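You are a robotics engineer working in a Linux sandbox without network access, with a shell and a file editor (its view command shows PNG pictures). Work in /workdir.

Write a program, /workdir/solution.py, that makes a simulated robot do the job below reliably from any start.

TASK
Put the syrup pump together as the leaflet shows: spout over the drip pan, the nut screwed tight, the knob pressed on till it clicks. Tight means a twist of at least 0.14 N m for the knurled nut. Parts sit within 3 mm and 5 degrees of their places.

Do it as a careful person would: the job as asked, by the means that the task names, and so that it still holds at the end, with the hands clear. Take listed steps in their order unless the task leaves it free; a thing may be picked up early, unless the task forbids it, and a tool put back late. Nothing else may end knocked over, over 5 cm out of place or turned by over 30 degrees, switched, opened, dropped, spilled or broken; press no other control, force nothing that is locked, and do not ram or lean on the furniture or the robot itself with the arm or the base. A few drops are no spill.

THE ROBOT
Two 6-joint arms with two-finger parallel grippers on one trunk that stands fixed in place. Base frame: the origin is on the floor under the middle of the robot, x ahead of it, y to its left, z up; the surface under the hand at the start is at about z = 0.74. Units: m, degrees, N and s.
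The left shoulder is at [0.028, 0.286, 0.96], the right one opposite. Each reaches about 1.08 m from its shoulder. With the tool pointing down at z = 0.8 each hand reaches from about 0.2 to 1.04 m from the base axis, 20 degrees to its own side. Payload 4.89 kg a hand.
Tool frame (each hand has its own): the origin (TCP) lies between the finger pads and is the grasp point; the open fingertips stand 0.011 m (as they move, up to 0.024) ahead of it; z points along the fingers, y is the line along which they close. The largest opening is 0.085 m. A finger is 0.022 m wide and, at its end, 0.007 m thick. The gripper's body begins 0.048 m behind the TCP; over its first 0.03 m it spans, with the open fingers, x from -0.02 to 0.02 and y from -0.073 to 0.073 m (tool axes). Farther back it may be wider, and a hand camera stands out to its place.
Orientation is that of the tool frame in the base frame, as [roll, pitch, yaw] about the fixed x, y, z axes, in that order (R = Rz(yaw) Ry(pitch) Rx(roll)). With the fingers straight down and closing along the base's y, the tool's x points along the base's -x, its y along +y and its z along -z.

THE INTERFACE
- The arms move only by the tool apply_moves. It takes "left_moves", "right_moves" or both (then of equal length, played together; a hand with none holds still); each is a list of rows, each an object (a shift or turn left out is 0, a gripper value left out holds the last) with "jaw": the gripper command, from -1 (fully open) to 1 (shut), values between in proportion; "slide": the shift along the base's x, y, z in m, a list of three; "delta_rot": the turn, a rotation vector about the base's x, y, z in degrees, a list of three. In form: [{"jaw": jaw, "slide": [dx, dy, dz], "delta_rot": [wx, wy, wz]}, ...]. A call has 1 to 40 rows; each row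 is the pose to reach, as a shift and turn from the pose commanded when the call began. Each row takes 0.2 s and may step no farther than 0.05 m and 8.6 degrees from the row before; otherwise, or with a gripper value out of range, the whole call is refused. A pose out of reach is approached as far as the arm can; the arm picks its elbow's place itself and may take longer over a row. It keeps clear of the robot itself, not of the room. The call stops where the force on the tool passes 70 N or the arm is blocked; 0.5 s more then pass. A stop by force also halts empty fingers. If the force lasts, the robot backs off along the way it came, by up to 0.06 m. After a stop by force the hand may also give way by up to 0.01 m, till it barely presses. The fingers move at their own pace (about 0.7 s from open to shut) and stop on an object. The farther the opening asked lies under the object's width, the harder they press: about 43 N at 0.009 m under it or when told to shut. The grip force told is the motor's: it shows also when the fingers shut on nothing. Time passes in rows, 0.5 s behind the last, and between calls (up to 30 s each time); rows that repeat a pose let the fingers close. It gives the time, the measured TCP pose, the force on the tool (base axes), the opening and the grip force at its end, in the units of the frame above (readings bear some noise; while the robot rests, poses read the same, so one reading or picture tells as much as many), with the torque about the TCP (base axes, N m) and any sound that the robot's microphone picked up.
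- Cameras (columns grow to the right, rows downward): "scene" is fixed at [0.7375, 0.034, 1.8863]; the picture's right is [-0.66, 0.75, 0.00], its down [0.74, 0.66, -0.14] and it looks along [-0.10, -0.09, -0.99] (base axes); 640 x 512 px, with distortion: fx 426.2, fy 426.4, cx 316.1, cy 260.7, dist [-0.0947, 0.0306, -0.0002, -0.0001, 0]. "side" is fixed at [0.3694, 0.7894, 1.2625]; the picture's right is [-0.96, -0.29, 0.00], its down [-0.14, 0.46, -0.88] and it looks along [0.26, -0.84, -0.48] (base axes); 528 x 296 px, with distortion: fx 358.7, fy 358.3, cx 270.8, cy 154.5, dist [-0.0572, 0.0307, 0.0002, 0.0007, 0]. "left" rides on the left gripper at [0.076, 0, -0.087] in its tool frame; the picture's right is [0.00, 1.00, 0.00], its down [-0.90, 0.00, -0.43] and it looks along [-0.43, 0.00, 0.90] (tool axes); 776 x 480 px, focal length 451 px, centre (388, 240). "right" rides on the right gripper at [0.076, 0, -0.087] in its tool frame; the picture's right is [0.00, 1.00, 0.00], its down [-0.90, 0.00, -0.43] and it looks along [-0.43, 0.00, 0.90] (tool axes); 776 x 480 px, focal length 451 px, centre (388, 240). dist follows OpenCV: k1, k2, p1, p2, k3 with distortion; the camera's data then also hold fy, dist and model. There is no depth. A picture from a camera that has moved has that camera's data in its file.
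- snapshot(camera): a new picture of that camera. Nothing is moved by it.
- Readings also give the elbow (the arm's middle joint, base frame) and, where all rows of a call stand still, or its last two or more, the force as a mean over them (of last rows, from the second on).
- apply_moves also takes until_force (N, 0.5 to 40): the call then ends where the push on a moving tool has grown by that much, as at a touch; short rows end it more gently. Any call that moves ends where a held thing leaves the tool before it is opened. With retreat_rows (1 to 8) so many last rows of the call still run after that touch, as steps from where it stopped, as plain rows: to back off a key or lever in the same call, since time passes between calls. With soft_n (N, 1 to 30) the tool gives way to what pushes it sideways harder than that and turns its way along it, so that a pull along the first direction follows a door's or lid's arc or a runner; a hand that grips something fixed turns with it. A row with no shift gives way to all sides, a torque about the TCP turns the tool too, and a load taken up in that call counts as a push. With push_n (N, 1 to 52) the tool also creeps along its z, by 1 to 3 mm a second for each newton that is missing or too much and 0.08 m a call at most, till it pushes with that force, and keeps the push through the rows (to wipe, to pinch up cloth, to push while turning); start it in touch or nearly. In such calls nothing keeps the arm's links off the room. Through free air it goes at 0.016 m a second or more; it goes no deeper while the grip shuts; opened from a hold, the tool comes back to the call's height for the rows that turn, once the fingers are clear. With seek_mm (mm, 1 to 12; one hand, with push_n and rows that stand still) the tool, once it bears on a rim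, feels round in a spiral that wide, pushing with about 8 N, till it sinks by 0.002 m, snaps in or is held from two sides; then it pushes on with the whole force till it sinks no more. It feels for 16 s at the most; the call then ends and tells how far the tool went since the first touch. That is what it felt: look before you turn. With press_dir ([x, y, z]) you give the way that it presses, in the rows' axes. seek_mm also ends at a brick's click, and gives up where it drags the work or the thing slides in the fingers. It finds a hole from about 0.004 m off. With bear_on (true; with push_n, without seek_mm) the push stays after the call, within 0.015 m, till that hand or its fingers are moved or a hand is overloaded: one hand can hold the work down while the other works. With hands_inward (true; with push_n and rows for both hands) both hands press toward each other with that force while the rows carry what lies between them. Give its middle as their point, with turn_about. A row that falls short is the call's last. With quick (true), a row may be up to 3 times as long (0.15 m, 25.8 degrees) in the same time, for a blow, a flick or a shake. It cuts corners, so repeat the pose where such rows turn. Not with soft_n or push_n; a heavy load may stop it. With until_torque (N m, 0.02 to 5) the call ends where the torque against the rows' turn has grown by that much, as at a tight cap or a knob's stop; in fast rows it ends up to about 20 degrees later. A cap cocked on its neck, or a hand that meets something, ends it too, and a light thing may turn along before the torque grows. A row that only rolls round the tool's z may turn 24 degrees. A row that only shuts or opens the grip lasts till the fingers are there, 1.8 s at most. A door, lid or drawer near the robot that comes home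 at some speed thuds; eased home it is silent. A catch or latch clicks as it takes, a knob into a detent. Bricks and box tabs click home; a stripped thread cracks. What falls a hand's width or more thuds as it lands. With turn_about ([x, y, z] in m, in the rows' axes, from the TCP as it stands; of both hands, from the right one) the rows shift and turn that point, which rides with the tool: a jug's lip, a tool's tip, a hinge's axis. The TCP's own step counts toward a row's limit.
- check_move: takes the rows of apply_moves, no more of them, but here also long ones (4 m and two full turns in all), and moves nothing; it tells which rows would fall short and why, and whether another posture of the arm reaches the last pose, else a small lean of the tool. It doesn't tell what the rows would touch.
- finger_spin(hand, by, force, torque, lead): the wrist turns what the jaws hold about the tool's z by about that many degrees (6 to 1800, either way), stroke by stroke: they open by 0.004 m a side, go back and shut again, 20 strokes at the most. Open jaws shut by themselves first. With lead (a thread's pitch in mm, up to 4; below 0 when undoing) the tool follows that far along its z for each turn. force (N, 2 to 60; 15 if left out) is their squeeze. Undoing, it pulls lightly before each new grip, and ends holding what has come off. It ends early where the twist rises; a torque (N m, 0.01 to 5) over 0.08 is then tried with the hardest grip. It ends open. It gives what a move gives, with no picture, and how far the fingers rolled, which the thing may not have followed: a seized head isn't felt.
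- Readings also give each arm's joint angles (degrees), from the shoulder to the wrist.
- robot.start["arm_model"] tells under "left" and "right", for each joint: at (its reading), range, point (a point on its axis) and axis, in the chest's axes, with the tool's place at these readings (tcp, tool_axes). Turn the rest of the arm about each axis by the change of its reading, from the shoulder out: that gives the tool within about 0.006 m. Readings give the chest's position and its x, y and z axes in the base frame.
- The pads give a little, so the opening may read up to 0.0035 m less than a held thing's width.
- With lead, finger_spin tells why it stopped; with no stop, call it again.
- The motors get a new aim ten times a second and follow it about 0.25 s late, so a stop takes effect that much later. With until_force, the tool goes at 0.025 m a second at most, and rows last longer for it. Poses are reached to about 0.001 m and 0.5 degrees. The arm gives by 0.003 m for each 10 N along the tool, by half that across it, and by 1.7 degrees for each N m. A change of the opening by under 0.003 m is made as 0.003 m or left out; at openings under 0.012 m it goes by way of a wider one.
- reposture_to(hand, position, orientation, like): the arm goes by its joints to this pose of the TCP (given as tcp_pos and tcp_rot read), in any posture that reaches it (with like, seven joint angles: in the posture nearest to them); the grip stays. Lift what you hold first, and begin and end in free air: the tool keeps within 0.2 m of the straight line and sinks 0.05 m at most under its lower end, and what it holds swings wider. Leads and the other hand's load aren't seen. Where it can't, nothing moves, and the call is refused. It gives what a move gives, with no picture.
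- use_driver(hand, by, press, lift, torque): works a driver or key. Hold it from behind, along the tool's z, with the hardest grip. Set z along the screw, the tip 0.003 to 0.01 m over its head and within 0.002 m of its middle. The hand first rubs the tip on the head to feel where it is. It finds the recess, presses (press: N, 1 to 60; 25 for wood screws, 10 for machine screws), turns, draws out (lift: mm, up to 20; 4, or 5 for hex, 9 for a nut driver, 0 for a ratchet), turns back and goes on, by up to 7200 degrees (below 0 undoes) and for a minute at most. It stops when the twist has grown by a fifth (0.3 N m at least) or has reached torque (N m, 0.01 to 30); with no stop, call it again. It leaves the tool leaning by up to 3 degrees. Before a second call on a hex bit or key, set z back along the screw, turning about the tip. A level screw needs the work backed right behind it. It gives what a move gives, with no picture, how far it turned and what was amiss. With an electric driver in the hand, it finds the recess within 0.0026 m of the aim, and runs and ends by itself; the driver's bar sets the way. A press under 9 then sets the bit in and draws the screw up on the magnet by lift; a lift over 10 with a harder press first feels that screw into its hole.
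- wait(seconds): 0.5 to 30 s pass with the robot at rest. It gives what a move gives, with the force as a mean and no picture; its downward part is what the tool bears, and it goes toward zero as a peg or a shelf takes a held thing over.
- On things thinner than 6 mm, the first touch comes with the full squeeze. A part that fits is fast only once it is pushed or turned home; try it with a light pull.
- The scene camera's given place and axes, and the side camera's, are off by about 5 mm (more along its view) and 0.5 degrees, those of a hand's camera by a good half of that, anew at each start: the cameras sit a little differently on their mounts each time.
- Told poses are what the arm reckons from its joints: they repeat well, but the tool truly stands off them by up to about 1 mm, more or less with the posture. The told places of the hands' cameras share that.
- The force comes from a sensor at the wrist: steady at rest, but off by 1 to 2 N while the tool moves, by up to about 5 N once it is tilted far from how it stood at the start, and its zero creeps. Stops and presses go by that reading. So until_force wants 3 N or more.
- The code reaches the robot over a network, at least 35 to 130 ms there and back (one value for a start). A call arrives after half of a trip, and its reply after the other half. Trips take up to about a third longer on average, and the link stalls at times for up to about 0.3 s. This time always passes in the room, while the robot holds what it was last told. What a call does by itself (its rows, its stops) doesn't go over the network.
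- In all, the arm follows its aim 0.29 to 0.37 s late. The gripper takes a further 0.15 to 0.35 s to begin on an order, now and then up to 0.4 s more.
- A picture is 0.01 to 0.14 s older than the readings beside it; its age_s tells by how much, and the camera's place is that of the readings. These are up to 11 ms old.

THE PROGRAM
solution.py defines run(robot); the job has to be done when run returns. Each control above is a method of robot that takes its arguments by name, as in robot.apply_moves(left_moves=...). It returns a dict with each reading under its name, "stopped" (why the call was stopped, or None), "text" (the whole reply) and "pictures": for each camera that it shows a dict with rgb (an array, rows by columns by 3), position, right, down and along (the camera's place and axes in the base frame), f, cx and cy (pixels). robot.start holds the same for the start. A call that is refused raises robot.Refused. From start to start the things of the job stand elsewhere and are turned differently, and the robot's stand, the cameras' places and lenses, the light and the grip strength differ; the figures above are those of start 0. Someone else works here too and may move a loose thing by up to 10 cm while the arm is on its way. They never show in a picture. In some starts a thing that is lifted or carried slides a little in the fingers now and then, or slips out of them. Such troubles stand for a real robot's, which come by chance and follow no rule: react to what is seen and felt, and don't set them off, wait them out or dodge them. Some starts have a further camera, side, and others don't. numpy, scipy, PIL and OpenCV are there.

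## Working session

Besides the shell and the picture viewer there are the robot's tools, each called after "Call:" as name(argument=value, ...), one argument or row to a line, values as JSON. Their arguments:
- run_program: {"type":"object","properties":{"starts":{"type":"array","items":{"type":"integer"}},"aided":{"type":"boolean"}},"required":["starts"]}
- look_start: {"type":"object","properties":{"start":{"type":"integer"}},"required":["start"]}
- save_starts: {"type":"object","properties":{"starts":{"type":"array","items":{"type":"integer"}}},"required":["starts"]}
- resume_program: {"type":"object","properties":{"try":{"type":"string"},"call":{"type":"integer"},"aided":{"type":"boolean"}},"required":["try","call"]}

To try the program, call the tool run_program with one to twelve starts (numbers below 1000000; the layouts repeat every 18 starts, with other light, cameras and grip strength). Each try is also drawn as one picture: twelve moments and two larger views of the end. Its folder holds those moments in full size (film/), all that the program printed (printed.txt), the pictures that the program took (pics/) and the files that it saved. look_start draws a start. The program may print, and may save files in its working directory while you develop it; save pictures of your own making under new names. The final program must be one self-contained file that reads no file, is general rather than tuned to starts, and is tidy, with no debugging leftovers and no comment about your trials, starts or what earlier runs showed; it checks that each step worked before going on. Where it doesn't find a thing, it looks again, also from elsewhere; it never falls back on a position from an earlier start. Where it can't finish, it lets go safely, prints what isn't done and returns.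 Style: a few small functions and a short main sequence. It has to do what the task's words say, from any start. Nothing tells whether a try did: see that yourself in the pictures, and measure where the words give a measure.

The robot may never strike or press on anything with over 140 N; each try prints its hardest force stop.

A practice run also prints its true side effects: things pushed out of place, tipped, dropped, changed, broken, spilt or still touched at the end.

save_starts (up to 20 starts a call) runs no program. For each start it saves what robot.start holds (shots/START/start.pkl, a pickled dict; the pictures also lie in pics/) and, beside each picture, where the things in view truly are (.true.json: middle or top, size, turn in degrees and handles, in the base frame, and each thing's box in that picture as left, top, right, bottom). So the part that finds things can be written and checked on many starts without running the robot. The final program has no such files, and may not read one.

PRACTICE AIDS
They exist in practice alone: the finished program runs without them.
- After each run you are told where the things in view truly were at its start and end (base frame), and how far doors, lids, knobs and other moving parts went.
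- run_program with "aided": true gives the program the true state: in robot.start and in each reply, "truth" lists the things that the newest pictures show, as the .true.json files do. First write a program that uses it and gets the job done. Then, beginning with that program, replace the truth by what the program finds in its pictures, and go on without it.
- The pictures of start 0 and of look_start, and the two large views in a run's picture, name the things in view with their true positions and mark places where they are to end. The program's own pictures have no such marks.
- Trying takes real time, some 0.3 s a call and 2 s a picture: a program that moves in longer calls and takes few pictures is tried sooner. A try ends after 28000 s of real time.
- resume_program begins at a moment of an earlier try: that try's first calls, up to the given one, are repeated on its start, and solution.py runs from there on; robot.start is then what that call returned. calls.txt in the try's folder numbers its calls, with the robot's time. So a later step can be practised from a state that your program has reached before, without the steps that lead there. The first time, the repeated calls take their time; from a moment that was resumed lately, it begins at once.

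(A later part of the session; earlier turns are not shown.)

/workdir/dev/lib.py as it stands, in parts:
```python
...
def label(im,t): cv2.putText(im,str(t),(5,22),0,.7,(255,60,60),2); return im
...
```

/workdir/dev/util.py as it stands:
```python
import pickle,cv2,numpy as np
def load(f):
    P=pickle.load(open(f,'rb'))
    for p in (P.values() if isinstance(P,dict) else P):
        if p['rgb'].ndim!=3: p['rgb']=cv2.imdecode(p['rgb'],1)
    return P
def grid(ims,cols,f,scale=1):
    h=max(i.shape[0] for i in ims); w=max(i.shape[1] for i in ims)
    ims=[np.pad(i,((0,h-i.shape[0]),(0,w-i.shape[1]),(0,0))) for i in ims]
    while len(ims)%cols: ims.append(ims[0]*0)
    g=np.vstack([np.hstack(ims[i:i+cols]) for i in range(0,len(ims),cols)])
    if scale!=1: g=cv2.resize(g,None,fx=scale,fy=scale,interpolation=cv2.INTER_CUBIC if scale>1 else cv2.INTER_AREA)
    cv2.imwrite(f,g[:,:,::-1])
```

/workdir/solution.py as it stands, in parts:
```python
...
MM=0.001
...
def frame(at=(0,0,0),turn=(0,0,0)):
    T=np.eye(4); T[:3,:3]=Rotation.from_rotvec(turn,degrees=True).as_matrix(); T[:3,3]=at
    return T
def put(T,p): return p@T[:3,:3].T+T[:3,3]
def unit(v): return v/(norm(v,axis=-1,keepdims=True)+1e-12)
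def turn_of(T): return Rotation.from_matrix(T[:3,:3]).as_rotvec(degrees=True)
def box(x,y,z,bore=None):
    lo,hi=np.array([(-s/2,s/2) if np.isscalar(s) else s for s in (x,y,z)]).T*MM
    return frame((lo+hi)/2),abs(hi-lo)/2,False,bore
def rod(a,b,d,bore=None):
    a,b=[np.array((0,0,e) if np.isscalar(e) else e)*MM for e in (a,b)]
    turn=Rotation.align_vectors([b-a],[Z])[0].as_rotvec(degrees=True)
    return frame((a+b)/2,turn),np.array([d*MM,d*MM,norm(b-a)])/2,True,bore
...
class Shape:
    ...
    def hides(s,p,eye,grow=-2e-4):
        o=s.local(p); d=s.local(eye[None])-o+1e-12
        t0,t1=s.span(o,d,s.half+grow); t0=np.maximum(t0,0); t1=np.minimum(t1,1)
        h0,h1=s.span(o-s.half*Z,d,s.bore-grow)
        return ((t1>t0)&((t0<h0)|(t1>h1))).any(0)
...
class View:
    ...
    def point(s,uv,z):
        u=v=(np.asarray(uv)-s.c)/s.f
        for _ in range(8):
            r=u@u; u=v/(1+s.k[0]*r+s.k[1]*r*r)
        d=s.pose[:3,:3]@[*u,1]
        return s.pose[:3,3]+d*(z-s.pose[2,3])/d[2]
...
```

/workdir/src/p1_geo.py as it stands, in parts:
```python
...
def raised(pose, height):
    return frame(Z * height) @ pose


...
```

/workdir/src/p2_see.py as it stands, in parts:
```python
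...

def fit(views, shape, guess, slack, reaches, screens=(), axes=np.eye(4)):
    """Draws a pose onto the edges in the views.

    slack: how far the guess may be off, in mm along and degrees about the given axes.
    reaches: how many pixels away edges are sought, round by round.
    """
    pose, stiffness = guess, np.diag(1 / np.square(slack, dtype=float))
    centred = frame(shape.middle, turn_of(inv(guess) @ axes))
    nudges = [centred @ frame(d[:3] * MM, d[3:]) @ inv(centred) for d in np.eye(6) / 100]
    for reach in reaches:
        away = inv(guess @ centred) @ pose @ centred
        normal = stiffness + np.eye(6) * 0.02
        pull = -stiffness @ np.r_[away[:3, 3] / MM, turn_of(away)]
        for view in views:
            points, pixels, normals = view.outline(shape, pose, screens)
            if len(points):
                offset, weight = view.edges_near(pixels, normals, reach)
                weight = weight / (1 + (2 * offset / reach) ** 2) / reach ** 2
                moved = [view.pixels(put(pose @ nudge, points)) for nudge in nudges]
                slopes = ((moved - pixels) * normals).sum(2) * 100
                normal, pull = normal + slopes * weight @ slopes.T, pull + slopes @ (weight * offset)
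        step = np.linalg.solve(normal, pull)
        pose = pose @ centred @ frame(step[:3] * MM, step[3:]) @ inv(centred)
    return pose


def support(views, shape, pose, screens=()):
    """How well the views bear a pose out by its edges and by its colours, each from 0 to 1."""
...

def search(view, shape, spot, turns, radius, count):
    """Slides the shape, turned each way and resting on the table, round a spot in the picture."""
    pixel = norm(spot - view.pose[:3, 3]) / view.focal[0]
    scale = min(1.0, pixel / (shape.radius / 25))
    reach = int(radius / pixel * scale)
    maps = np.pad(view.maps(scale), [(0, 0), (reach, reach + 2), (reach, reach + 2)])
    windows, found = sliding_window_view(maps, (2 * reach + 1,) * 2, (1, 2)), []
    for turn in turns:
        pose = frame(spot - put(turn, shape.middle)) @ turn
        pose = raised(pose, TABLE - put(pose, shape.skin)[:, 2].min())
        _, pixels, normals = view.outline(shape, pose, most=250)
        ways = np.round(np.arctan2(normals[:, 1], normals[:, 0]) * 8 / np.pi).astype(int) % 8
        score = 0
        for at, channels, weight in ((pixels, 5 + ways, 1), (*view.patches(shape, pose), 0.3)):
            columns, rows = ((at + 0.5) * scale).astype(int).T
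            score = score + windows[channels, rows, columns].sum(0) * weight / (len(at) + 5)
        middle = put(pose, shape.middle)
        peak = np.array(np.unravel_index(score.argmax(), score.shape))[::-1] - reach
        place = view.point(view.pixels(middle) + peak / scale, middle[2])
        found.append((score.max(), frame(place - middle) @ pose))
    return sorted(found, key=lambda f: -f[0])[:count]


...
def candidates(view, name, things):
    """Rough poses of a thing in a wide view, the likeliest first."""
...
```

```bash
cd /workdir && cat > src/p3_arm.py <<'E'


# ---------------------------------------------------------------- the arms

DOWN = frame(turn=Y * 180)
CAMERA = frame((0.0755, 0, -0.0867), -Y * 25.52) @ frame(turn=Z * 90)
LIMITS = np.array([(-100, 100), (-60, 105), (14, 158), (-60, 265), (20, 160), (-168, 168)]).T
PADS = Shape(*[box((10.9, 11), (44.43 * s, 49.39 * s), (-26.1, 7.83)) for s in (-1, 1)])
Load = namedtuple("Load", "name pose")


class Mishap(Exception):
    """A step went wrong, and has to be tried afresh."""


def fingertip(width):
    """How far the fingertips stand ahead of the TCP at an opening, both in mm."""
    return np.sqrt(57.15 ** 2 - (width / 2 - 5.4) ** 2) - 32.4


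@lru_cache(None)
def hand_shape(width):
    tip, half = fingertip(width), width / 2
    fingers = [box(x, (side * half, side * (half + y)), (tip - back, tip - front), step=7)
               for x, y, back, front in ((22, 7, 38, 0), (22, 13, 38, 6), (30, 31, 62, 38))
               for side in (-1, 1)]
    return Shape(*fingers, box(39, 126 + width / 4, (-92, -48), step=15),
                 box((-58, 95), 34, (-120, -82), step=15), rod(-220, -90, 78, step=20))


def gap(points, things, radius=0):
    """The room between points and the things; the table, being well known, may come nearer."""
    least = (points[:, 2].min() - radius - TABLE) * 4
    for name, pose in things.items():
        shape, local = SHAPES[name], put(inv(pose), points)
        near = norm(local - shape.middle, axis=1) < shape.radius + radius + 0.05
        least = min(least, shape.gap(local[near]) - radius)
    return least


class Arm:
    """One arm: where it can go, how it gets there and what its camera sees."""

    def __init__(self, robot, name):
        self.robot, self.name, self.side = robot, name, 1 if name == "right" else -1
        self.reply, self.mount, self.width, self.load = robot.start, np.eye(4), 85, None
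        self.home = frame((0.3, -0.72 * self.side, 1.12), -Z * 35 * self.side) @ DOWN

    def links(self, q):
        """The frames of the shoulder, the elbow, the three wrist joints and the tool."""
        s = self.side
        frames = [frame((0.06, -0.42 * s, 0.96), Z * s * q[0]) @ frame(Y * s * 0.007, Y * q[1])]
        for link in (frame(Z * 0.425, Y * q[2]), frame(Z * 0.392, -Y * q[3]),
                     frame(Y * s * 0.127, X * s * (90 - q[4])), frame(X * 0.1) @ DOWN,
                     frame(Z * 0.2421, Z * s * q[5])):
            frames.append(frames[-1] @ link)
        return np.array(frames)

    def joints(self, pose):
        """The joint angles for a pose; one out of reach is drawn in toward the shoulder."""
        s, (x, y, z, tcp) = self.side, pose[:3].T
        wrist = tcp - 0.2421 * z - (0.06, -0.42 * s, 0.96)
        heading = np.arctan2(wrist[1], wrist[0]) - s * np.arcsin(min(1, 0.134 / norm(wrist[:2])))
        out, across = frame(turn=Z * np.degrees(heading))[:3, :2].T
        link = unit(np.cross(z, across))
        far, high = (wrist - 0.1 * link) @ out, (wrist - 0.1 * link)[2]
        far = min(far, np.sqrt(max(0.811 ** 2 - high ** 2, 0)))
        elbow = np.arccos(np.clip((far ** 2 + high ** 2 - 0.334289) / 0.3332, -1, 1))
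        lift = np.arctan2(far, high) - np.arctan2(np.sin(elbow), 0.425 / 0.392 + np.cos(elbow))
        return np.degrees([s * heading, lift, elbow, lift + elbow + np.arctan2(link[2], link @ out),
                           np.arccos(s * across @ z), s * np.arctan2(link @ y, -link @ x)])

    def clearance(self, q, things, width, load=None):
        frames = self.links(q)
        points = [hand_shape(width).skin] + ([put(load.pose, SHAPES[load.name].skin)] if load else [])
        limbs = np.vstack(np.linspace(frames[1:4, :3, 3], frames[2:5, :3, 3], 8))
        return min(gap(put(frames[-1], np.vstack(points)), things), gap(limbs, things, 0.065))

    def stretch(self, pose):
        """A cost that grows toward the joints' limits, endless where the pose is out of reach."""
        q = self.joints(pose)
        room = np.minimum(q - LIMITS[0], LIMITS[1] - q)
        return np.inf if room.min() < 0 else (np.maximum(1 - room / 25, 0) ** 2).sum()

    def strain(self, poses, things, width, load=None):
        """The cost of the worst of some poses, by reach and by the room left round the hand."""
        cost = max(map(self.stretch, poses))
        if cost == np.inf:
            return cost
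        room = min(self.clearance(self.joints(p), things, width, load) for p in poses)
        return cost + (8 * MM / room) ** 2 if room > 2.5 * MM else np.inf

    def route(self, start, goal, things, width, load=None):
        """Joint paths up, across and down, crossing at the lowest level that is well clear."""
        far = norm((goal - start)[:2, 3]) > 0.25
        for level in np.arange(TABLE + 0.2 if far else min(start[2, 3], goal[2, 3]), 1.35, 0.03):
            up, down = [[self.joints(raised(p, h)) for h in np.linspace(0, max(level - p[2, 3], 0), 9)]
                        for p in (start, goal)]
            across = np.linspace(up[-1], down[-1], int(abs(up[-1] - down[-1]).max() / 3) + 2)
            if all(self.clearance(q, things, width, load) > 0.035 for q in across):
                break
        return up, across, down[::-1]

    def read(self, what):
        return np.array(self.reply[f"{self.name}_{what}"])

    @property
    def pose(self):
        turn = Rotation.from_euler("xyz", self.read("tcp_rot"), degrees=True)
        return frame(self.read("tcp_pos"), turn.as_rotvec(degrees=True))

    def send(self, rows, **options):
        """Plays rows; tells whether a touch ended them, and objects if the load has gone."""
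        self.reply = self.robot.apply_moves(**{f"{self.name}_moves": rows}, **options)
        if self.load and self.read("gripper_width") < self.width * MM / 2:
            name, self.load = self.load.name, None
            raise Mishap(f"the {name} left the fingers")
        return bool(self.reply["stopped"])

    def follow(self, poses, **options):
        for first in range(0, len(poses), 20):
            now = self.pose
            rows = [{"slide": (p - now)[:3, 3].tolist(), "delta_rot": turn_of(p @ inv(now)).tolist()}
                    for p in poses[first:first + 20]]
            if self.send(rows, **options):
                return True
        return False

    def shift(self, goal, step=0.012, **options):
        """Goes straight to a pose; tells whether something stopped the hand."""
        now = self.pose
        way, turn = (goal - now)[:3, 3], turn_of(inv(now) @ goal)
        count = int(max(norm(way) / step, norm(turn) / 5)) + 1
        return self.follow([frame(way * t) @ now @ frame(turn=turn * t)
                            for t in np.arange(1, count + 1) / count], **options)

    def travel(self, goal, things):
        poses, step = [], 0.03 if self.load else 0.042
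        for leg in self.route(self.pose, goal, things, self.width, self.load):
            tools = [self.links(q)[-1] for q in leg]
            rows = np.cumsum([0] + [max(norm((b - a)[:3, 3]) / step, norm(turn_of(inv(a) @ b)) / 7.5)
                                    for a, b in zip(tools, tools[1:])])
            marks = np.linspace(0, rows[-1], int(rows[-1] + 0.95) + 1)[1:]
            path = np.transpose([np.interp(marks, rows, angles) for angles in np.transpose(leg)])
            poses += [self.links(q)[-1] for q in [*path, *path[-1:]]]
        if self.follow(poses):
            raise Mishap(f"the {self.name} arm was stopped: {self.reply['stopped']}")

    def open(self, width):
        self.load, self.width = None, width
        self.send([{"jaw": 1 - 2 * width / 85}])

    def look(self):
        self.reply = self.robot.wait(seconds=0.5)
        view = View(self.robot.snapshot(camera=self.name)["pictures"][self.name], self.mount)
        view.screens.append((hand_shape(self.width), self.pose @ frame(Z * 0.001), 2 * MM))
        return view
E
python3 - <<'E'
s=open('/workdir/src/p3_arm.py').read()
s=s.replace('''def hand_shape(width):
    tip, half = fingertip(width), width / 2
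    fingers = [box(x, (side * half, side * (half + y)), (tip - back, tip - front), step=7)
               for x, y, back, front in ((22, 7, 38, 0), (22, 13, 38, 6), (30, 31, 62, 38))
               for side in (-1, 1)]
    return Shape(*fingers, box(39, 126 + width / 4, (-92, -48), step=15),
                 box((-58, 95), 34, (-120, -82), step=15), rod(-220, -90, 78, step=20))
''','''def hand_shape(width, whole=True):
    tip, half = fingertip(width), width / 2
    fingers = [box(x, (side * half, side * (half + y)), (tip - back, tip - front), step=7)
               for x, y, back, front in ((22, 7, 38, 0), (22, 13, 38, 6), (30, 31, 62, 38))
               for side in (-1, 1)]
    palm = [box(39, 126 + width / 4, (-92, -48), step=15), rod(-220, -90, 78, step=20),
            box((-58, 95), 34, (-120, -82), step=15)]
    return Shape(*fingers, *(palm if whole else []))
''')
s=s.replace("(hand_shape(self.width), self.pose @ frame(Z * 0.001), 2 * MM)","(hand_shape(self.width, whole=False), self.pose, 1.5 * MM)")
open('/workdir/src/p3_arm.py','w').write(s)
E
cat > dev/collect.py <<'E'


def viewpoints(arms, name, pose, things):
    shape=SHAPES[name]; spot=put(pose,shape.middle); opts=[]
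    others={n:p for n,p in things.items() if n!=name}
    for arm,heading,lean,distance in product(arms,range(0,360,30),(0,20),(0.2,0.27)):
        turn=frame(turn=Z*heading)@frame(turn=-Y*lean)@DOWN@CAMERA
        tool=frame(spot)@turn@frame((0,0.02,-distance-shape.radius))@inv(CAMERA)
        pair=[tool@frame(Y*s) for s in(-.08,.08)]
        cost=arm.strain(pair,things,85)
        if cost<np.inf:
            pts=put(pose,shape.edges[::3,:3]); hid=0
            for t in pair:
                eye=(t@CAMERA)[:3,3]
                hid+=np.any([SHAPES[n].hides(put(inv(p),pts),put(inv(p),eye)) for n,p in others.items()],0).mean()
            if min(arm.clearance(arm.joints(t),things,85) for t in pair)>0.04:
                opts.append((cost+3*hid+abs(arm.joints(tool)-arm.joints(arm.pose)).max()/150+distance*5+lean/100,arm,pair))
    return min(opts,key=lambda o:o[0])[1:]
def run(robot):
    arms=[Arm(robot,n) for n in('left','right')]
    for a in arms: a.travel(a.home,{}); TAG[0]='home'; a.look()
    TAG[0]='scene'; v=View(robot.snapshot(camera='scene')['pictures']['scene']); th={}
    for n in SHAPES:
        c=candidates(v,n,th); print(n,[round(x[0],2) for x in c])
        if c: th[n]=c[0][1]
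    th['plunger']=th['stand']@frame((.0477,0,.008))
    last=None
    for n in sorted(set(th)-{'leaflet','stand'},key=lambda n:th[n][1,3]):
        a=arms[int(th[n][1,3]<0)]
        if last and last is not a: last.travel(last.home,th)
        last=a
        _,pair=viewpoints([a],n,th[n],th); TAG[0]=n
        for p in pair: a.travel(p,th); a.look()
E
cat > dev/logwrap.py <<'E'


import pickle, time, traceback
TAG=['']; LOG=[]; _run=run
class _Robot:
    def __init__(s,r): s.r=r; s.start=r.start; s.Refused=r.Refused; s.last=r.start
    def __getattr__(s,name):
        def f(**k):
            try: o=getattr(s.r,name)(**k)
            except s.Refused as e:
                print('REFUSED',name,e); raise
            if 'left_tcp_pos' in o: s.last=o
            c=dict(o); c['pictures']={n:dict(p,rgb=cv2.imencode('.png',p['rgb'])[1]) for n,p in (o.get('pictures') or {}).items()}
            LOG.append((name,k,c,TAG[0]))
            if o.get('stopped') and 'as was asked' not in o['stopped']: print('   stopped:',o['stopped'])
            if o.get('heard'): print('   heard:',o['heard'])
            return o
        return f
def run(robot):
    global BOT
    BOT=_Robot(robot); t=time.process_time()
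    c=dict(robot.start); c['pictures']={n:dict(p,rgb=cv2.imencode('.png',p['rgb'])[1]) for n,p in (robot.start.get('pictures') or {}).items()}; LOG.append(('start',{},c,''))
    try: _run(BOT)
    finally:
        pickle.dump(LOG,open('log.pkl','wb')); print('calls',len(LOG),'pictures',sum(l[0]=='snapshot' for l in LOG),'clock',BOT.last['clock'],'cpu',round(time.process_time()-t))
E
cat src/p[123]*.py dev/collect.py dev/logwrap.py > solution.py
```

```text
(no output)
```

Call:
run_program(
  starts=[19,30],
  aided=true,
)

```text
start 19: the program ran to its end; ended at 67 s after 45 calls; force stops 0; side effects: none; picture: runs/012_start19/film.png
truly, at the start (base frame, m): syrup jar middle [0.837, 0.078, 0.79], turned 20.0 degrees; pump body middle [0.703, -0.175, 0.772], turned 167.0 degrees; plunger middle [0.79, -0.173, 0.806], turned -103.0 degrees; knurled nut middle [0.805, 0.188, 0.749], turned -164.0 degrees; pump knob middle [0.801, -0.308, 0.754], turned 17.0 degrees; pump stand middle [0.793, -0.123, 0.79], turned -103.0 degrees
truly, at the end (base frame, m): syrup jar middle [0.837, 0.078, 0.79], turned 20.0 degrees; pump body middle [0.703, -0.175, 0.772], turned 167.0 degrees; plunger middle [0.79, -0.173, 0.806], turned -103.0 degrees; knurled nut middle [0.805, 0.188, 0.749], turned -164.0 degrees; pump knob middle [0.801, -0.308, 0.754], turned 17.0 degrees; leaflet middle [1.023, 0.148, 0.873], turned -91.0 degrees; pump stand middle [0.793, -0.123, 0.79], turned -103.0 degrees
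leaflet [np.float64(0.93), np.float64(0.74), np.float64(0.71), np.float64(0.7)]
housing [np.float64(0.89), np.float64(0.89), np.float64(0.57), np.float64(0.57)]
stand [np.float64(0.82), np.float64(0.76), np.float64(0.51), np.float64(0.47)]
jar [np.float64(0.74), np.float64(0.74), np.float64(0.72), np.float64(0.68)]
body [np.float64(0.67), np.float64(0.65), np.float64(0.41), np.float64(0.25)]
plunger [np.float64(0.67), np.float64(0.62), np.float64(0.54)]
nut [np.float64(0.92), np.float64(0.88)]
knob [np.float64(0.94), np.float64(0.92)]
calls 46 pictures 15 clock 67.2 cpu 10

start 30: the program ran to its end; ended at 68 s after 46 calls; force stops 0; side effects: none; picture: runs/012_start30/film.png
truly, at the start (base frame, m): syrup jar middle [0.738, 0.258, 0.79], turned 55.0 degrees; pump body middle [0.998, 0.052, 0.766], turned 3.0 degrees; plunger middle [0.905, -0.271, 0.805], turned -70.0 degrees; knurled nut middle [0.851, 0.243, 0.749], turned -27.0 degrees; pump knob middle [0.75, -0.316, 0.754], turned 147.0 degrees; pump stand middle [0.889, -0.226, 0.79], turned -70.0 degrees
truly, at the end (base frame, m): syrup jar middle [0.738, 0.258, 0.79], turned 55.0 degrees; pump body middle [0.998, 0.052, 0.766], turned 3.0 degrees; plunger middle [0.905, -0.271, 0.805], turned -70.0 degrees; knurled nut middle [0.851, 0.243, 0.749], turned -27.0 degrees; pump knob middle [0.75, -0.316, 0.754], turned 147.0 degrees
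leaflet [np.float64(1.02), np.float64(1.02), np.float64(0.69), np.float64(0.65)]
housing [np.float64(0.87), np.float64(0.57), np.float64(0.48), np.float64(0.43)]
stand [np.float64(0.73), np.float64(0.48), np.float64(0.46), np.float64(0.42)]
jar [np.float64(1.04), np.float64(1.04), np.float64(0.8), np.float64(0.55)]
body [np.float64(0.86), np.float64(0.85), np.float64(0.41), np.float64(0.41)]
plunger [np.float64(0.89), np.float64(0.57), np.float64(0.55)]
nut [np.float64(0.93), np.float64(0.93)]
knob [np.float64(1.02)]
calls 47 pictures 15 clock 68.2 cpu 10
```

View /workdir/runs/012_start19/film.png

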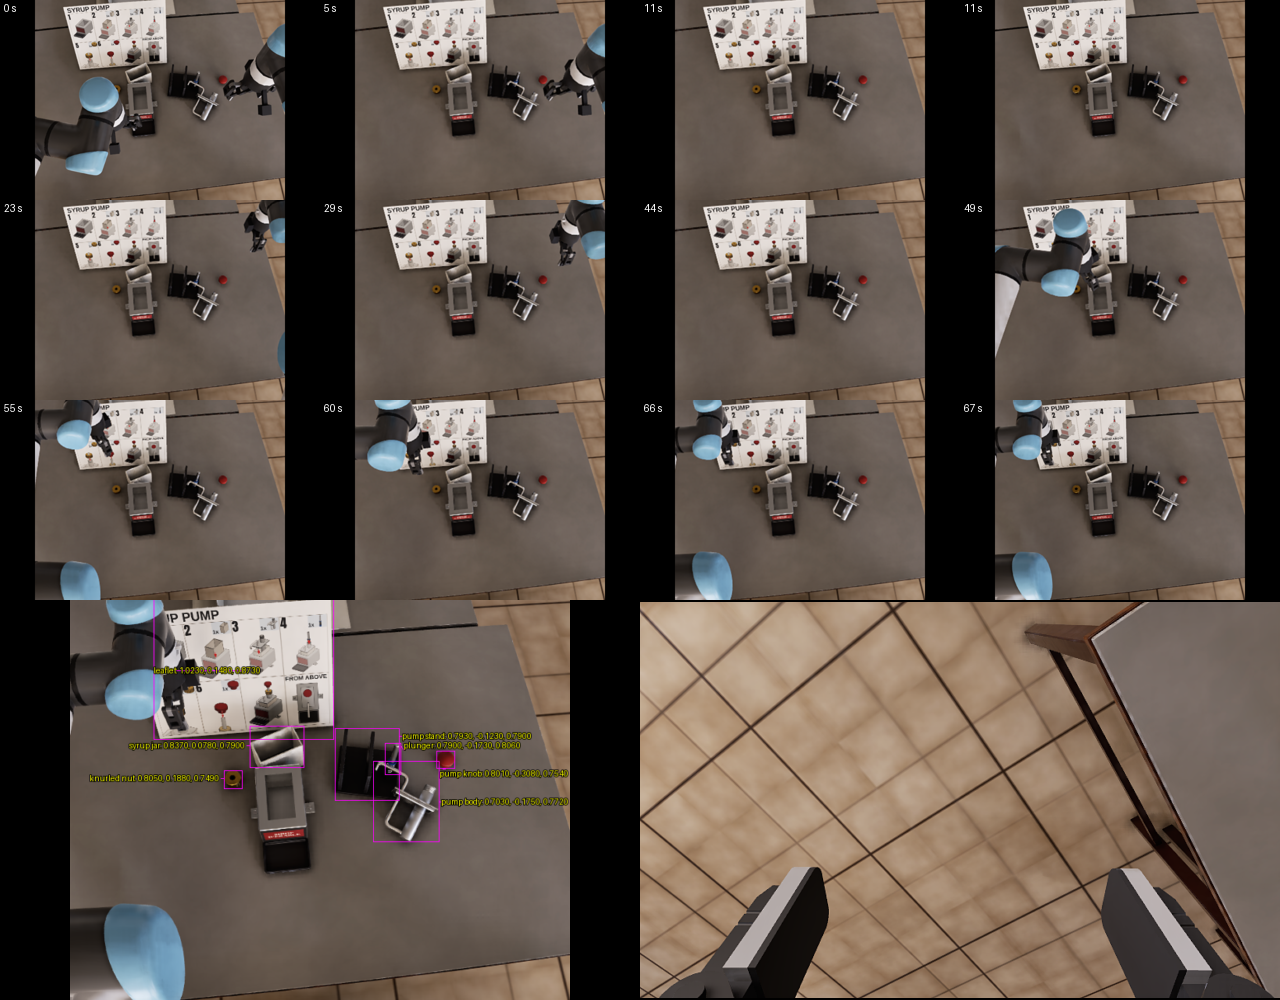

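```bash
cd /workdir && cat >> dev/lib.py <<'E'
def loadlog(run):
    d=glob.glob(f'/workdir/runs/{run}')[0]; L=pickle.load(open(d+'/log.pkl','rb'))
    for l in L:
        for p in l[2]['pictures'].values(): p['rgb']=cv2.imdecode(p['rgb'],1)
    return L
def snaps(L): return [(i,l[3],n,p) for i,l in enumerate(L) if l[0]=='snapshot' for n,p in l[2]['pictures'].items()]
E
cat > dev/sheet.py <<'E'
exec(open('/workdir/dev/lib.py').read())
L=loadlog(sys.argv[1]); S=snaps(L)
if len(sys.argv)>2: S=[s for s in S if int(sys.argv[2])<=s[0]<=int(sys.argv[3])]
k=0.5 if len(S)>9 else 0.8
grid([label(cv2.resize(p['rgb'],None,fx=k,fy=k,interpolation=3),f'{i} {n} {t}') for i,t,n,p in S],5 if len(S)>9 else 3,'/workdir/pics/a.png')
E
python3 dev/sheet.py 012_start19
```

```text
(no output)
```

View /workdir/pics/a.png

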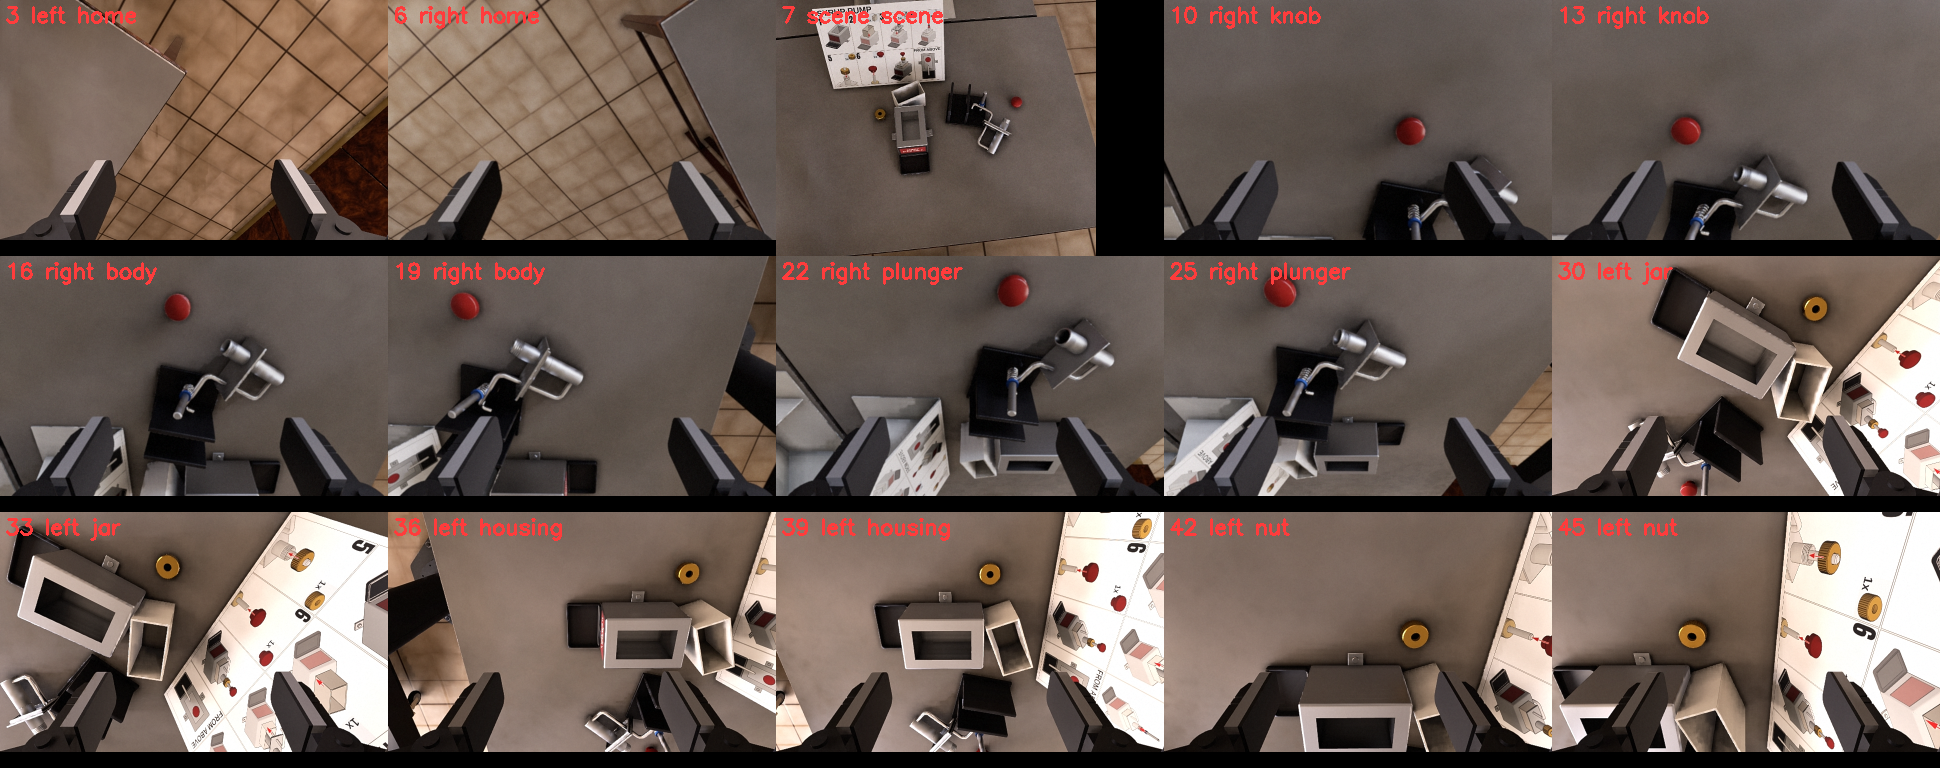

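```bash
cd /workdir && sed -i 's/frame((0.3, -0.72 \* self.side, 1.12), -Z \* 35/frame((0.3, -0.65 * self.side, 1.12), -Z * 30/' src/p3_arm.py && sed -i 's/print(n,\[round(x\[0\],2) for x in c\])/pass/' dev/collect.py && cat src/p[123]*.py dev/collect.py dev/logwrap.py > solution.py; cat > /tmp/t.py <<'E'
exec(open('/workdir/dev/lib.py').read())
L=loadlog('012_start19'); v=View(snaps(L)[0][3])
print(v.point(np.array([560,470]),0),v.point(np.array([770,260]),0))
E
python3 /tmp/t.py
```

```text
[1.139 2.127 0.   ] [0.101 1.994 0.   ]
```

Call:
run_program(
  starts=[18,20,21,22,23,24,26,27,28,32,33,35],
  aided=true,
)

```text
start 18: the program ran to its end; ended at 68 s after 44 calls; force stops 0; side effects: none; picture: runs/013_start18/film.png
truly, at the start (base frame, m): syrup jar middle [0.633, 0.136, 0.79], turned -14.0 degrees; pump body middle [0.712, -0.427, 0.766], turned -15.0 degrees; plunger middle [0.647, -0.256, 0.805], turned -69.0 degrees; knurled nut middle [0.515, 0.292, 0.749], turned 163.0 degrees; pump knob middle [0.411, -0.365, 0.754], turned -57.0 degrees; pump stand middle [0.63, -0.211, 0.79], turned -69.0 degrees
truly, at the end (base frame, m): syrup jar middle [0.633, 0.136, 0.79], turned -14.0 degrees; pump body middle [0.712, -0.427, 0.766], turned -15.0 degrees; plunger middle [0.647, -0.256, 0.805], turned -69.0 degrees; knurled nut middle [0.515, 0.292, 0.749], turned 163.0 degrees; pump knob middle [0.411, -0.365, 0.754], turned -57.0 degrees; leaflet middle [0.955, 0.123, 0.873], turned -96.0 degrees
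calls 45 pictures 15 clock 67.5 cpu 12

start 20: the program ran to its end; ended at 72 s after 45 calls; force stops 0; side effects: none; picture: runs/013_start20/film.png
truly, at the start (base frame, m): syrup jar middle [0.691, 0.046, 0.79], turned 74.0 degrees; pump body middle [0.881, 0.023, 0.766], turned -177.0 degrees; plunger middle [0.713, -0.334, 0.805], turned -76.0 degrees; knurled nut middle [0.57, 0.175, 0.749], turned 37.0 degrees; pump knob middle [0.642, -0.586, 0.754], turned -123.0 degrees; pump stand middle [0.702, -0.288, 0.79], turned -76.0 degrees
truly, at the end (base frame, m): syrup jar middle [0.691, 0.046, 0.79], turned 74.0 degrees; pump body middle [0.881, 0.023, 0.766], turned -177.0 degrees; plunger middle [0.713, -0.334, 0.805], turned -76.0 degrees; knurled nut middle [0.57, 0.175, 0.749], turned 37.0 degrees; pump knob middle [0.642, -0.586, 0.754], turned -123.0 degrees
calls 46 pictures 15 clock 72.0 cpu 12

start 21: the program ran to its end; ended at 65 s after 45 calls; force stops 0; side effects: none; picture: runs/013_start21/film.png
truly, at the start (base frame, m): syrup jar middle [0.82, 0.186, 0.79], turned 71.0 degrees; pump body middle [0.821, 0.077, 0.766], turned 93.0 degrees; plunger middle [0.761, -0.277, 0.805], turned -71.0 degrees; knurled nut middle [0.826, 0.274, 0.749], turned 115.0 degrees; pump knob middle [0.957, -0.293, 0.754], turned -10.0 degrees; pump stand middle [0.745, -0.232, 0.79], turned -71.0 degrees
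truly, at the end (base frame, m): syrup jar middle [0.82, 0.186, 0.79], turned 71.0 degrees; pump body middle [0.821, 0.077, 0.766], turned 93.0 degrees; plunger middle [0.761, -0.277, 0.805], turned -71.0 degrees; knurled nut middle [0.826, 0.274, 0.749], turned 115.0 degrees; pump knob middle [0.957, -0.293, 0.754], turned -10.0 degrees
calls 46 pictures 15 clock 65.2 cpu 10

start 22: the program ran to its end; ended at 64 s after 44 calls; force stops 0; side effects: none; picture: runs/013_start22/film.png
truly, at the start (base frame, m): syrup jar middle [0.743, 0.335, 0.79], turned 133.0 degrees; pump body middle [0.816, 0.225, 0.766], turned 142.0 degrees; plunger middle [0.806, -0.199, 0.805], turned -105.0 degrees; knurled nut middle [0.928, 0.489, 0.749], turned 55.0 degrees; pump knob middle [0.811, -0.318, 0.754], turned -4.0 degrees; pump stand middle [0.818, -0.153, 0.79], turned -105.0 degrees
truly, at the end (base frame, m): syrup jar middle [0.743, 0.335, 0.79], turned 133.0 degrees; pump body middle [0.816, 0.225, 0.766], turned 142.0 degrees; plunger middle [0.806, -0.199, 0.805], turned -105.0 degrees; knurled nut middle [0.928, 0.489, 0.749], turned 55.0 degrees; pump knob middle [0.811, -0.318, 0.754], turned -4.0 degrees
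calls 45 pictures 15 clock 63.5 cpu 10

start 23: the program ran to its end; ended at 65 s after 45 calls; force stops 0; side effects: none; picture: runs/013_start23/film.png
truly, at the start (base frame, m): syrup jar middle [0.908, 0.342, 0.79], turned 154.0 degrees; pump body middle [0.817, -0.273, 0.772], turned 63.0 degrees; plunger middle [0.882, -0.204, 0.806], turned -56.0 degrees; knurled nut middle [0.759, 0.211, 0.749], turned -10.0 degrees; pump knob middle [0.826, -0.541, 0.754], turned 18.0 degrees; pump stand middle [0.857, -0.171, 0.79], turned -57.0 degrees
truly, at the end (base frame, m): syrup jar middle [0.908, 0.342, 0.79], turned 154.0 degrees; pump body middle [0.817, -0.273, 0.772], turned 63.0 degrees; plunger middle [0.882, -0.204, 0.806], turned -56.0 degrees; knurled nut middle [0.759, 0.211, 0.749], turned -10.0 degrees; pump knob middle [0.826, -0.541, 0.754], turned 18.0 degrees
calls 46 pictures 15 clock 64.9 cpu 11

start 24: the program ran to its end; ended at 63 s after 44 calls; force stops 0; side effects: none; picture: runs/013_start24/film.png
truly, at the start (base frame, m): syrup jar middle [0.884, 0.245, 0.79], turned -111.0 degrees; pump body middle [0.793, 0.158, 0.766], turned 78.0 degrees; plunger middle [0.778, -0.314, 0.805], turned -62.0 degrees; knurled nut middle [0.638, 0.164, 0.749], turned 173.0 degrees; pump knob middle [0.685, -0.529, 0.754], turned 59.0 degrees; pump stand middle [0.755, -0.272, 0.79], turned -62.0 degrees
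truly, at the end (base frame, m): syrup jar middle [0.884, 0.245, 0.79], turned -111.0 degrees; pump body middle [0.793, 0.158, 0.766], turned 78.0 degrees; plunger middle [0.778, -0.314, 0.805], turned -62.0 degrees; knurled nut middle [0.638, 0.164, 0.749], turned 173.0 degrees; pump knob middle [0.685, -0.529, 0.754], turned 59.0 degrees
calls 45 pictures 15 clock 63.3 cpu 10

start 26: the program ran to its end; ended at 64 s after 44 calls; force stops 0; side effects: none; picture: runs/013_start26/film.png
truly, at the start (base frame, m): syrup jar middle [0.768, 0.194, 0.79], turned -173.0 degrees; pump body middle [0.631, -0.267, 0.766], turned -58.0 degrees; plunger middle [0.783, -0.297, 0.805], turned -93.0 degrees; knurled nut middle [0.656, 0.186, 0.749], turned 168.0 degrees; pump knob middle [0.614, -0.357, 0.754], turned 143.0 degrees; pump stand middle [0.786, -0.249, 0.79], turned -93.0 degrees
truly, at the end (base frame, m): syrup jar middle [0.768, 0.194, 0.79], turned -173.0 degrees; pump body middle [0.631, -0.267, 0.766], turned -58.0 degrees; plunger middle [0.783, -0.297, 0.805], turned -93.0 degrees; knurled nut middle [0.656, 0.186, 0.749], turned 168.0 degrees; pump knob middle [0.614, -0.357, 0.754], turned 143.0 degrees
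calls 45 pictures 15 clock 63.6 cpu 11

start 27: the program ran to its end; ended at 68 s after 45 calls; force stops 0; side effects: none; picture: runs/013_start27/film.png
truly, at the start (base frame, m): syrup jar middle [0.714, 0.235, 0.79], turned -136.0 degrees; pump body middle [0.89, -0.05, 0.766], turned 142.0 degrees; plunger middle [0.755, -0.188, 0.805], turned -90.0 degrees; knurled nut middle [0.622, 0.14, 0.749], turned 88.0 degrees; pump knob middle [0.675, -0.261, 0.754], turned -166.0 degrees; pump stand middle [0.755, -0.14, 0.79], turned -90.0 degrees
truly, at the end (base frame, m): syrup jar middle [0.714, 0.235, 0.79], turned -136.0 degrees; pump body middle [0.89, -0.05, 0.766], turned 142.0 degrees; plunger middle [0.755, -0.188, 0.805], turned -90.0 degrees; knurled nut middle [0.622, 0.14, 0.749], turned 88.0 degrees; pump knob middle [0.675, -0.261, 0.754], turned -166.0 degrees; leaflet middle [1.07, -0.02, 0.873], turned -93.0 degrees
calls 46 pictures 15 clock 68.3 cpu 11

start 28: the program ran to its end; ended at 67 s after 45 calls; force stops 0; side effects: none; picture: runs/013_start28/film.png
truly, at the start (base frame, m): syrup jar middle [0.397, -0.048, 0.79], turned 80.0 degrees; pump body middle [0.437, -0.165, 0.765], turned -99.0 degrees; plunger middle [0.694, -0.344, 0.805], turned -92.0 degrees; knurled nut middle [0.543, 0.058, 0.749], turned 146.0 degrees; pump knob middle [0.594, -0.424, 0.754], turned 40.0 degrees; leaflet middle [0.902, -0.013, 0.873], turned -89.0 degrees; pump stand middle [0.696, -0.296, 0.79], turned -92.0 degrees
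truly, at the end (base frame, m): syrup jar middle [0.397, -0.048, 0.79], turned 80.0 degrees; pump body middle [0.437, -0.165, 0.765], turned -99.0 degrees; plunger middle [0.694, -0.344, 0.805], turned -92.0 degrees; knurled nut middle [0.543, 0.058, 0.749], turned 146.0 degrees; pump knob middle [0.594, -0.424, 0.754], turned 40.0 degrees; leaflet middle [0.902, -0.013, 0.873], turned -89.0 degrees; pump stand middle [0.696, -0.296, 0.79], turned -92.0 degrees
calls 46 pictures 15 clock 66.6 cpu 10

start 32: the program ran to its end; ended at 66 s after 45 calls; force stops 0; side effects: none; picture: runs/013_start32/film.png
truly, at the start (base frame, m): syrup jar middle [0.803, 0.537, 0.79], turned 53.0 degrees; pump body middle [0.642, 0.119, 0.765], turned -76.0 degrees; plunger middle [0.946, -0.059, 0.805], turned -121.0 degrees; knurled nut middle [0.761, 0.37, 0.749], turned -165.0 degrees; pump knob middle [0.868, -0.245, 0.754], turned -161.0 degrees
truly, at the end (base frame, m): syrup jar middle [0.803, 0.537, 0.79], turned 53.0 degrees; pump body middle [0.642, 0.119, 0.765], turned -76.0 degrees; plunger middle [0.946, -0.059, 0.805], turned -121.0 degrees; knurled nut middle [0.761, 0.37, 0.749], turned -165.0 degrees; pump knob middle [0.868, -0.245, 0.754], turned -161.0 degrees
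calls 46 pictures 15 clock 66.2 cpu 11

start 33: the program ran to its end; ended at 64 s after 44 calls; force stops 0; side effects: none; picture: runs/013_start33/film.png
truly, at the start (base frame, m): syrup jar middle [0.76, 0.297, 0.79], turned -73.0 degrees; pump body middle [0.737, -0.128, 0.821], turned 165.0 degrees; plunger middle [0.805, -0.288, 0.805], turned -90.0 degrees; knurled nut middle [0.557, 0.204, 0.749], turned 64.0 degrees; pump knob middle [0.838, -0.434, 0.754], turned 113.0 degrees; pump stand middle [0.805, -0.24, 0.79], turned -90.0 degrees
truly, at the end (base frame, m): syrup jar middle [0.76, 0.297, 0.79], turned -73.0 degrees; pump body middle [0.737, -0.128, 0.821], turned 165.0 degrees; plunger middle [0.805, -0.288, 0.805], turned -90.0 degrees; knurled nut middle [0.557, 0.204, 0.749], turned 64.0 degrees; pump knob middle [0.838, -0.434, 0.754], turned 113.0 degrees
calls 45 pictures 15 clock 63.4 cpu 10

start 35: the program ran to its end; ended at 65 s after 44 calls; force stops 0; side effects: none; picture: runs/013_start35/film.png
truly, at the start (base frame, m): syrup jar middle [0.684, 0.315, 0.79], turned 89.0 degrees; pump body middle [0.834, -0.136, 0.807], turned -163.0 degrees; plunger middle [0.755, -0.288, 0.805], turned -90.0 degrees; knurled nut middle [0.71, 0.133, 0.749], turned 30.0 degrees; pump knob middle [0.65, -0.384, 0.754], turned -106.0 degrees; pump stand middle [0.755, -0.24, 0.79], turned -90.0 degrees
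truly, at the end (base frame, m): syrup jar middle [0.684, 0.315, 0.79], turned 89.0 degrees; pump body middle [0.834, -0.136, 0.807], turned -163.0 degrees; plunger middle [0.755, -0.288, 0.805], turned -90.0 degrees; knurled nut middle [0.71, 0.133, 0.749], turned 30.0 degrees; pump knob middle [0.65, -0.384, 0.754], turned -106.0 degrees
calls 45 pictures 15 clock 64.7 cpu 10
```

```bash
cd /workdir && python3 - <<'E'
s=open('src/p2_see.py').read()
s=s.replace('''def search(view''','''def refit(views, shape, guess, slack, screens=(), axes=np.eye(4), starts=16):
    """Fits from several starts within the slack; gives the best pose and its edge support."""
    centred, found = frame(shape.middle, turn_of(inv(guess) @ axes)), []
    for draw in [np.zeros(6), *np.random.default_rng(0).normal(size=(starts, 6))]:
        start = guess @ centred @ frame(draw[:3] * slack[:3] * MM, draw[3:] * slack[3:]) @ inv(centred)
        pose = fit(views, shape, guess, slack, (8, 6, 4, 3, 2, 1.5, 1), screens, axes, start)
        away = inv(guess @ centred) @ pose @ centred
        doubt = np.square(np.r_[away[:3, 3] / MM, turn_of(away)] / slack).sum() / 300
        found.append((support(views, shape, pose, screens)[0] - doubt, pose))
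    return max(found, key=lambda f: f[0])


def search(view''')
s=s.replace("reaches, screens=(), axes=np.eye(4)):","reaches, screens=(), axes=np.eye(4), start=None):")
s=s.replace("pose, stiffness = guess, np","pose, stiffness = guess if start is None else start, np")
open('src/p2_see.py','w').write(s)
E
cat >> dev/lib.py <<'E'
def tool_of(r,h):
    return frame(r[h+'_tcp_pos'],Rotation.from_euler('xyz',r[h+'_tcp_rot'],degrees=True).as_rotvec(degrees=True))
def six(T): return np.r_[T[:3,3]*1000,turn_of(T)].round(2)
E
cat > /tmp/t4.py <<'E'
exec(open('/workdir/dev/lib.py').read())
ims=[]
for d in sorted(glob.glob('runs/01[23]_*')):
    L=loadlog(d[5:]); S=snaps(L)
    for i,t,h,p in S[:2]:
        out=[]
        for pic,r in((L[0][2]['pictures'][h],L[0][2]),(p,L[i-1][2])):
            v=View(pic); T=tool_of(r,h); e=six(inv(T)@v.pose@inv(CAMERA)); v.pose=CAMERA
            sc,P=refit([v],PADS,np.eye(4),(3,3,4,.1,.1,.1),starts=40)
            out.append(f'{sc:.2f} {six(P)}')
        ims.append(draw(v,[(PADS,P)],10,480))
        print(d[5:],h,*out,e)
grid(ims,4,'pics/a.png')
E
time python3 /tmp/t4.py
```

```text
012_start19 left 0.81 [-2.88 -0.19 -0.19  0.06 -0.01 -0.04] 0.82 [-2.9  -0.18 -0.17  0.06 -0.01 -0.05] [-0.22  0.02  0.46 -0.04  0.    0.03]
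012_start19 right 0.47 [ 0.18  0.56 -4.55 -0.    0.02  0.01] 0.59 [ 1.43  1.36 -5.56  0.01 -0.    0.  ] [ 0.05  0.29 -0.22 -0.09  0.01 -0.03]
012_start30 left 0.62 [-1.09  0.21  1.17  0.04  0.01 -0.01] 0.74 [-1.15 -4.7   1.67  0.01 -0.01 -0.01] [-0.19  0.02 -0.02  0.04  0.06 -0.1 ]
012_start30 right 0.82 [-0.95 -1.31  4.67  0.04 -0.   -0.05] 0.80 [-0.97 -1.32  4.68  0.04 -0.01 -0.04] [ 0.07  0.27  0.05  0.01  0.05 -0.04]
013_start18 left 0.78 [-2.21 -3.15  3.14  0.02  0.01 -0.02] 0.78 [-2.18 -3.15  3.06  0.02  0.01 -0.02] [-0.36 -0.04 -0.1  -0.04 -0.03 -0.04]
013_start18 right 0.63 [-0.47  1.79 -3.18  0.01 -0.    0.  ] 0.64 [-0.48  1.79 -3.14 -0.01 -0.    0.01] [ 0.37  0.61 -0.34 -0.08 -0.02 -0.06]
013_start20 left 0.82 [ 2.59  3.93 -1.36 -0.02  0.01  0.02] 0.63 [ 2.6   3.93  3.77 -0.   -0.   -0.  ] [ 0.11  0.11  0.13 -0.06  0.1  -0.09]
013_start20 right 0.68 [ 1.06 -0.48 -5.74  0.01  0.01 -0.  ] 0.67 [ 1.01 -0.45 -5.69  0.01  0.01 -0.  ] [ 0.26  0.44 -0.05 -0.02  0.11 -0.07]
013_start21 left 0.87 [-1.56 -0.04 -0.22 -0.01 -0.   -0.01] 0.87 [-1.56 -0.01 -0.23 -0.02 -0.01 -0.01] [-0.46 -0.12 -0.18  0.03 -0.02 -0.05]
013_start21 right 0.85 [ 0.04  0.95  2.82 -0.01  0.02  0.  ] 0.84 [ 0.04  0.95  2.75 -0.03  0.01  0.01] [-0.1   0.7   0.05 -0.05 -0.01 -0.09]
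013_start22 left 0.70 [ 0.96 -0.95 -3.63 -0.01  0.02 -0.  ] 0.71 [ 0.93 -0.96 -3.62  0.    0.02 -0.01] [-0.1   0.09  0.11 -0.05  0.01 -0.04]
013_start22 right 0.67 [ 2.92  1.21  1.32 -0.   -0.   -0.  ] 0.83 [ 2.93  1.22 -4.85 -0.02  0.01  0.02] [-0.06  0.34 -0.03 -0.01  0.03 -0.01]
013_start23 left 0.83 [-2.83  3.42 -0.67 -0.03  0.01  0.01] 0.83 [-2.82  3.44 -0.62 -0.02  0.01  0.01] [-0.36  0.03 -0.09 -0.01 -0.02  0.02]
013_start23 right 0.80 [-0.61  0.43  2.07  0.02  0.01 -0.02] 0.80 [-0.64  0.4   2.12  0.03  0.01 -0.03] [-0.02  0.47 -0.12 -0.03 -0.01  0.04]
013_start24 left 0.86 [-0.19 -0.52  2.08 -0.04 -0.01  0.05] 0.85 [-0.19 -0.49  2.07 -0.05 -0.01  0.06] [ 0.07 -0.08  0.47 -0.07  0.03  0.05]
013_start24 right 0.81 [-1.7  -1.16  2.5  -0.03 -0.    0.03] 0.81 [-1.7  -1.16  2.46 -0.04 -0.    0.04] [ 0.15  0.12 -0.34  0.06  0.1   0.08]
013_start26 left 0.76 [-0.64  1.77 -2.67 -0.01 -0.01 -0.  ] 0.74 [-0.65  1.79 -2.61 -0.02 -0.02 -0.01] [-0.28 -0.06 -0.37  0.06  0.01 -0.06]
013_start26 right 0.63 [ 0.4  -1.39  1.86 -0.01 -0.    0.01] 0.65 [ 0.32 -1.46  1.71  0.01 -0.   -0.01] [ 0.4   0.46  0.25  0.05 -0.03 -0.05]
013_start27 left 0.83 [-1.5   0.16  3.61  0.05  0.   -0.04] 0.83 [-1.51  0.17  3.55  0.05 -0.   -0.04] [-0.24  0.15  0.17  0.02  0.02 -0.  ]
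013_start27 right 0.70 [-5.66  0.03 -0.16  0.01 -0.   -0.01] 0.70 [-5.66  0.04 -0.86 -0.01 -0.    0.  ] [ 0.28  0.25  0.08 -0.01  0.11  0.05]
013_start28 left 0.74 [-0.6  -1.42  0.07 -0.02  0.02  0.03] 0.72 [-0.54 -1.47  0.01 -0.03  0.01  0.02] [-0.1  -0.18  0.28  0.    0.08  0.03]
013_start28 right 0.65 [ 1.37  1.31 -1.73 -0.01 -0.01  0.01] 0.78 [ 1.37  1.32 -5.99 -0.02  0.    0.02] [-0.02  0.3  -0.12  0.05 -0.04  0.03]
013_start32 left 0.84 [ 2.53 -0.18 -4.65 -0.02 -0.    0.02] 0.84 [ 2.53 -0.17 -4.64 -0.02  0.    0.01] [ 0.02 -0.22  0.28  0.02 -0.06  0.04]
013_start32 right 0.65 [-2.3  -0.07 -3.36 -0.01  0.01  0.02] 0.67 [-2.38 -0.11 -3.4   0.01  0.01  0.  ] [-0.07  0.45 -0.12 -0.04 -0.04 -0.03]
013_start33 left 0.85 [ 0.16 -0.87 -1.9   0.02  0.01 -0.02] 0.85 [ 0.16 -0.84 -1.89  0.01  0.02 -0.01] [-0.05 -0.12  0.1  -0.06  0.05  0.01]
013_start33 right 0.62 [-2.53 -1.48  2.74 -0.    0.   -0.  ] 0.72 [-2.55 -1.58 -0.77 -0.01  0.01 -0.01] [ 0.23  0.4  -0.11 -0.01  0.02  0.07]
013_start35 left 0.86 [-1.12  0.2  -1.13  0.   -0.    0.02] 0.85 [-1.12  0.23 -1.13 -0.   -0.01  0.02] [-0.27 -0.3   0.27  0.01  0.04  0.02]
013_start35 right 0.86 [-4.27  1.07  0.61 -0.04 -0.   -0.  ] 0.87 [-4.27  1.08  0.59 -0.05 -0.01  0.01] [ 0.19  0.12 -0.47  0.03  0.08  0.06]
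real	0m20.177s
user	0m20.207s
sys	0m0.152s
```

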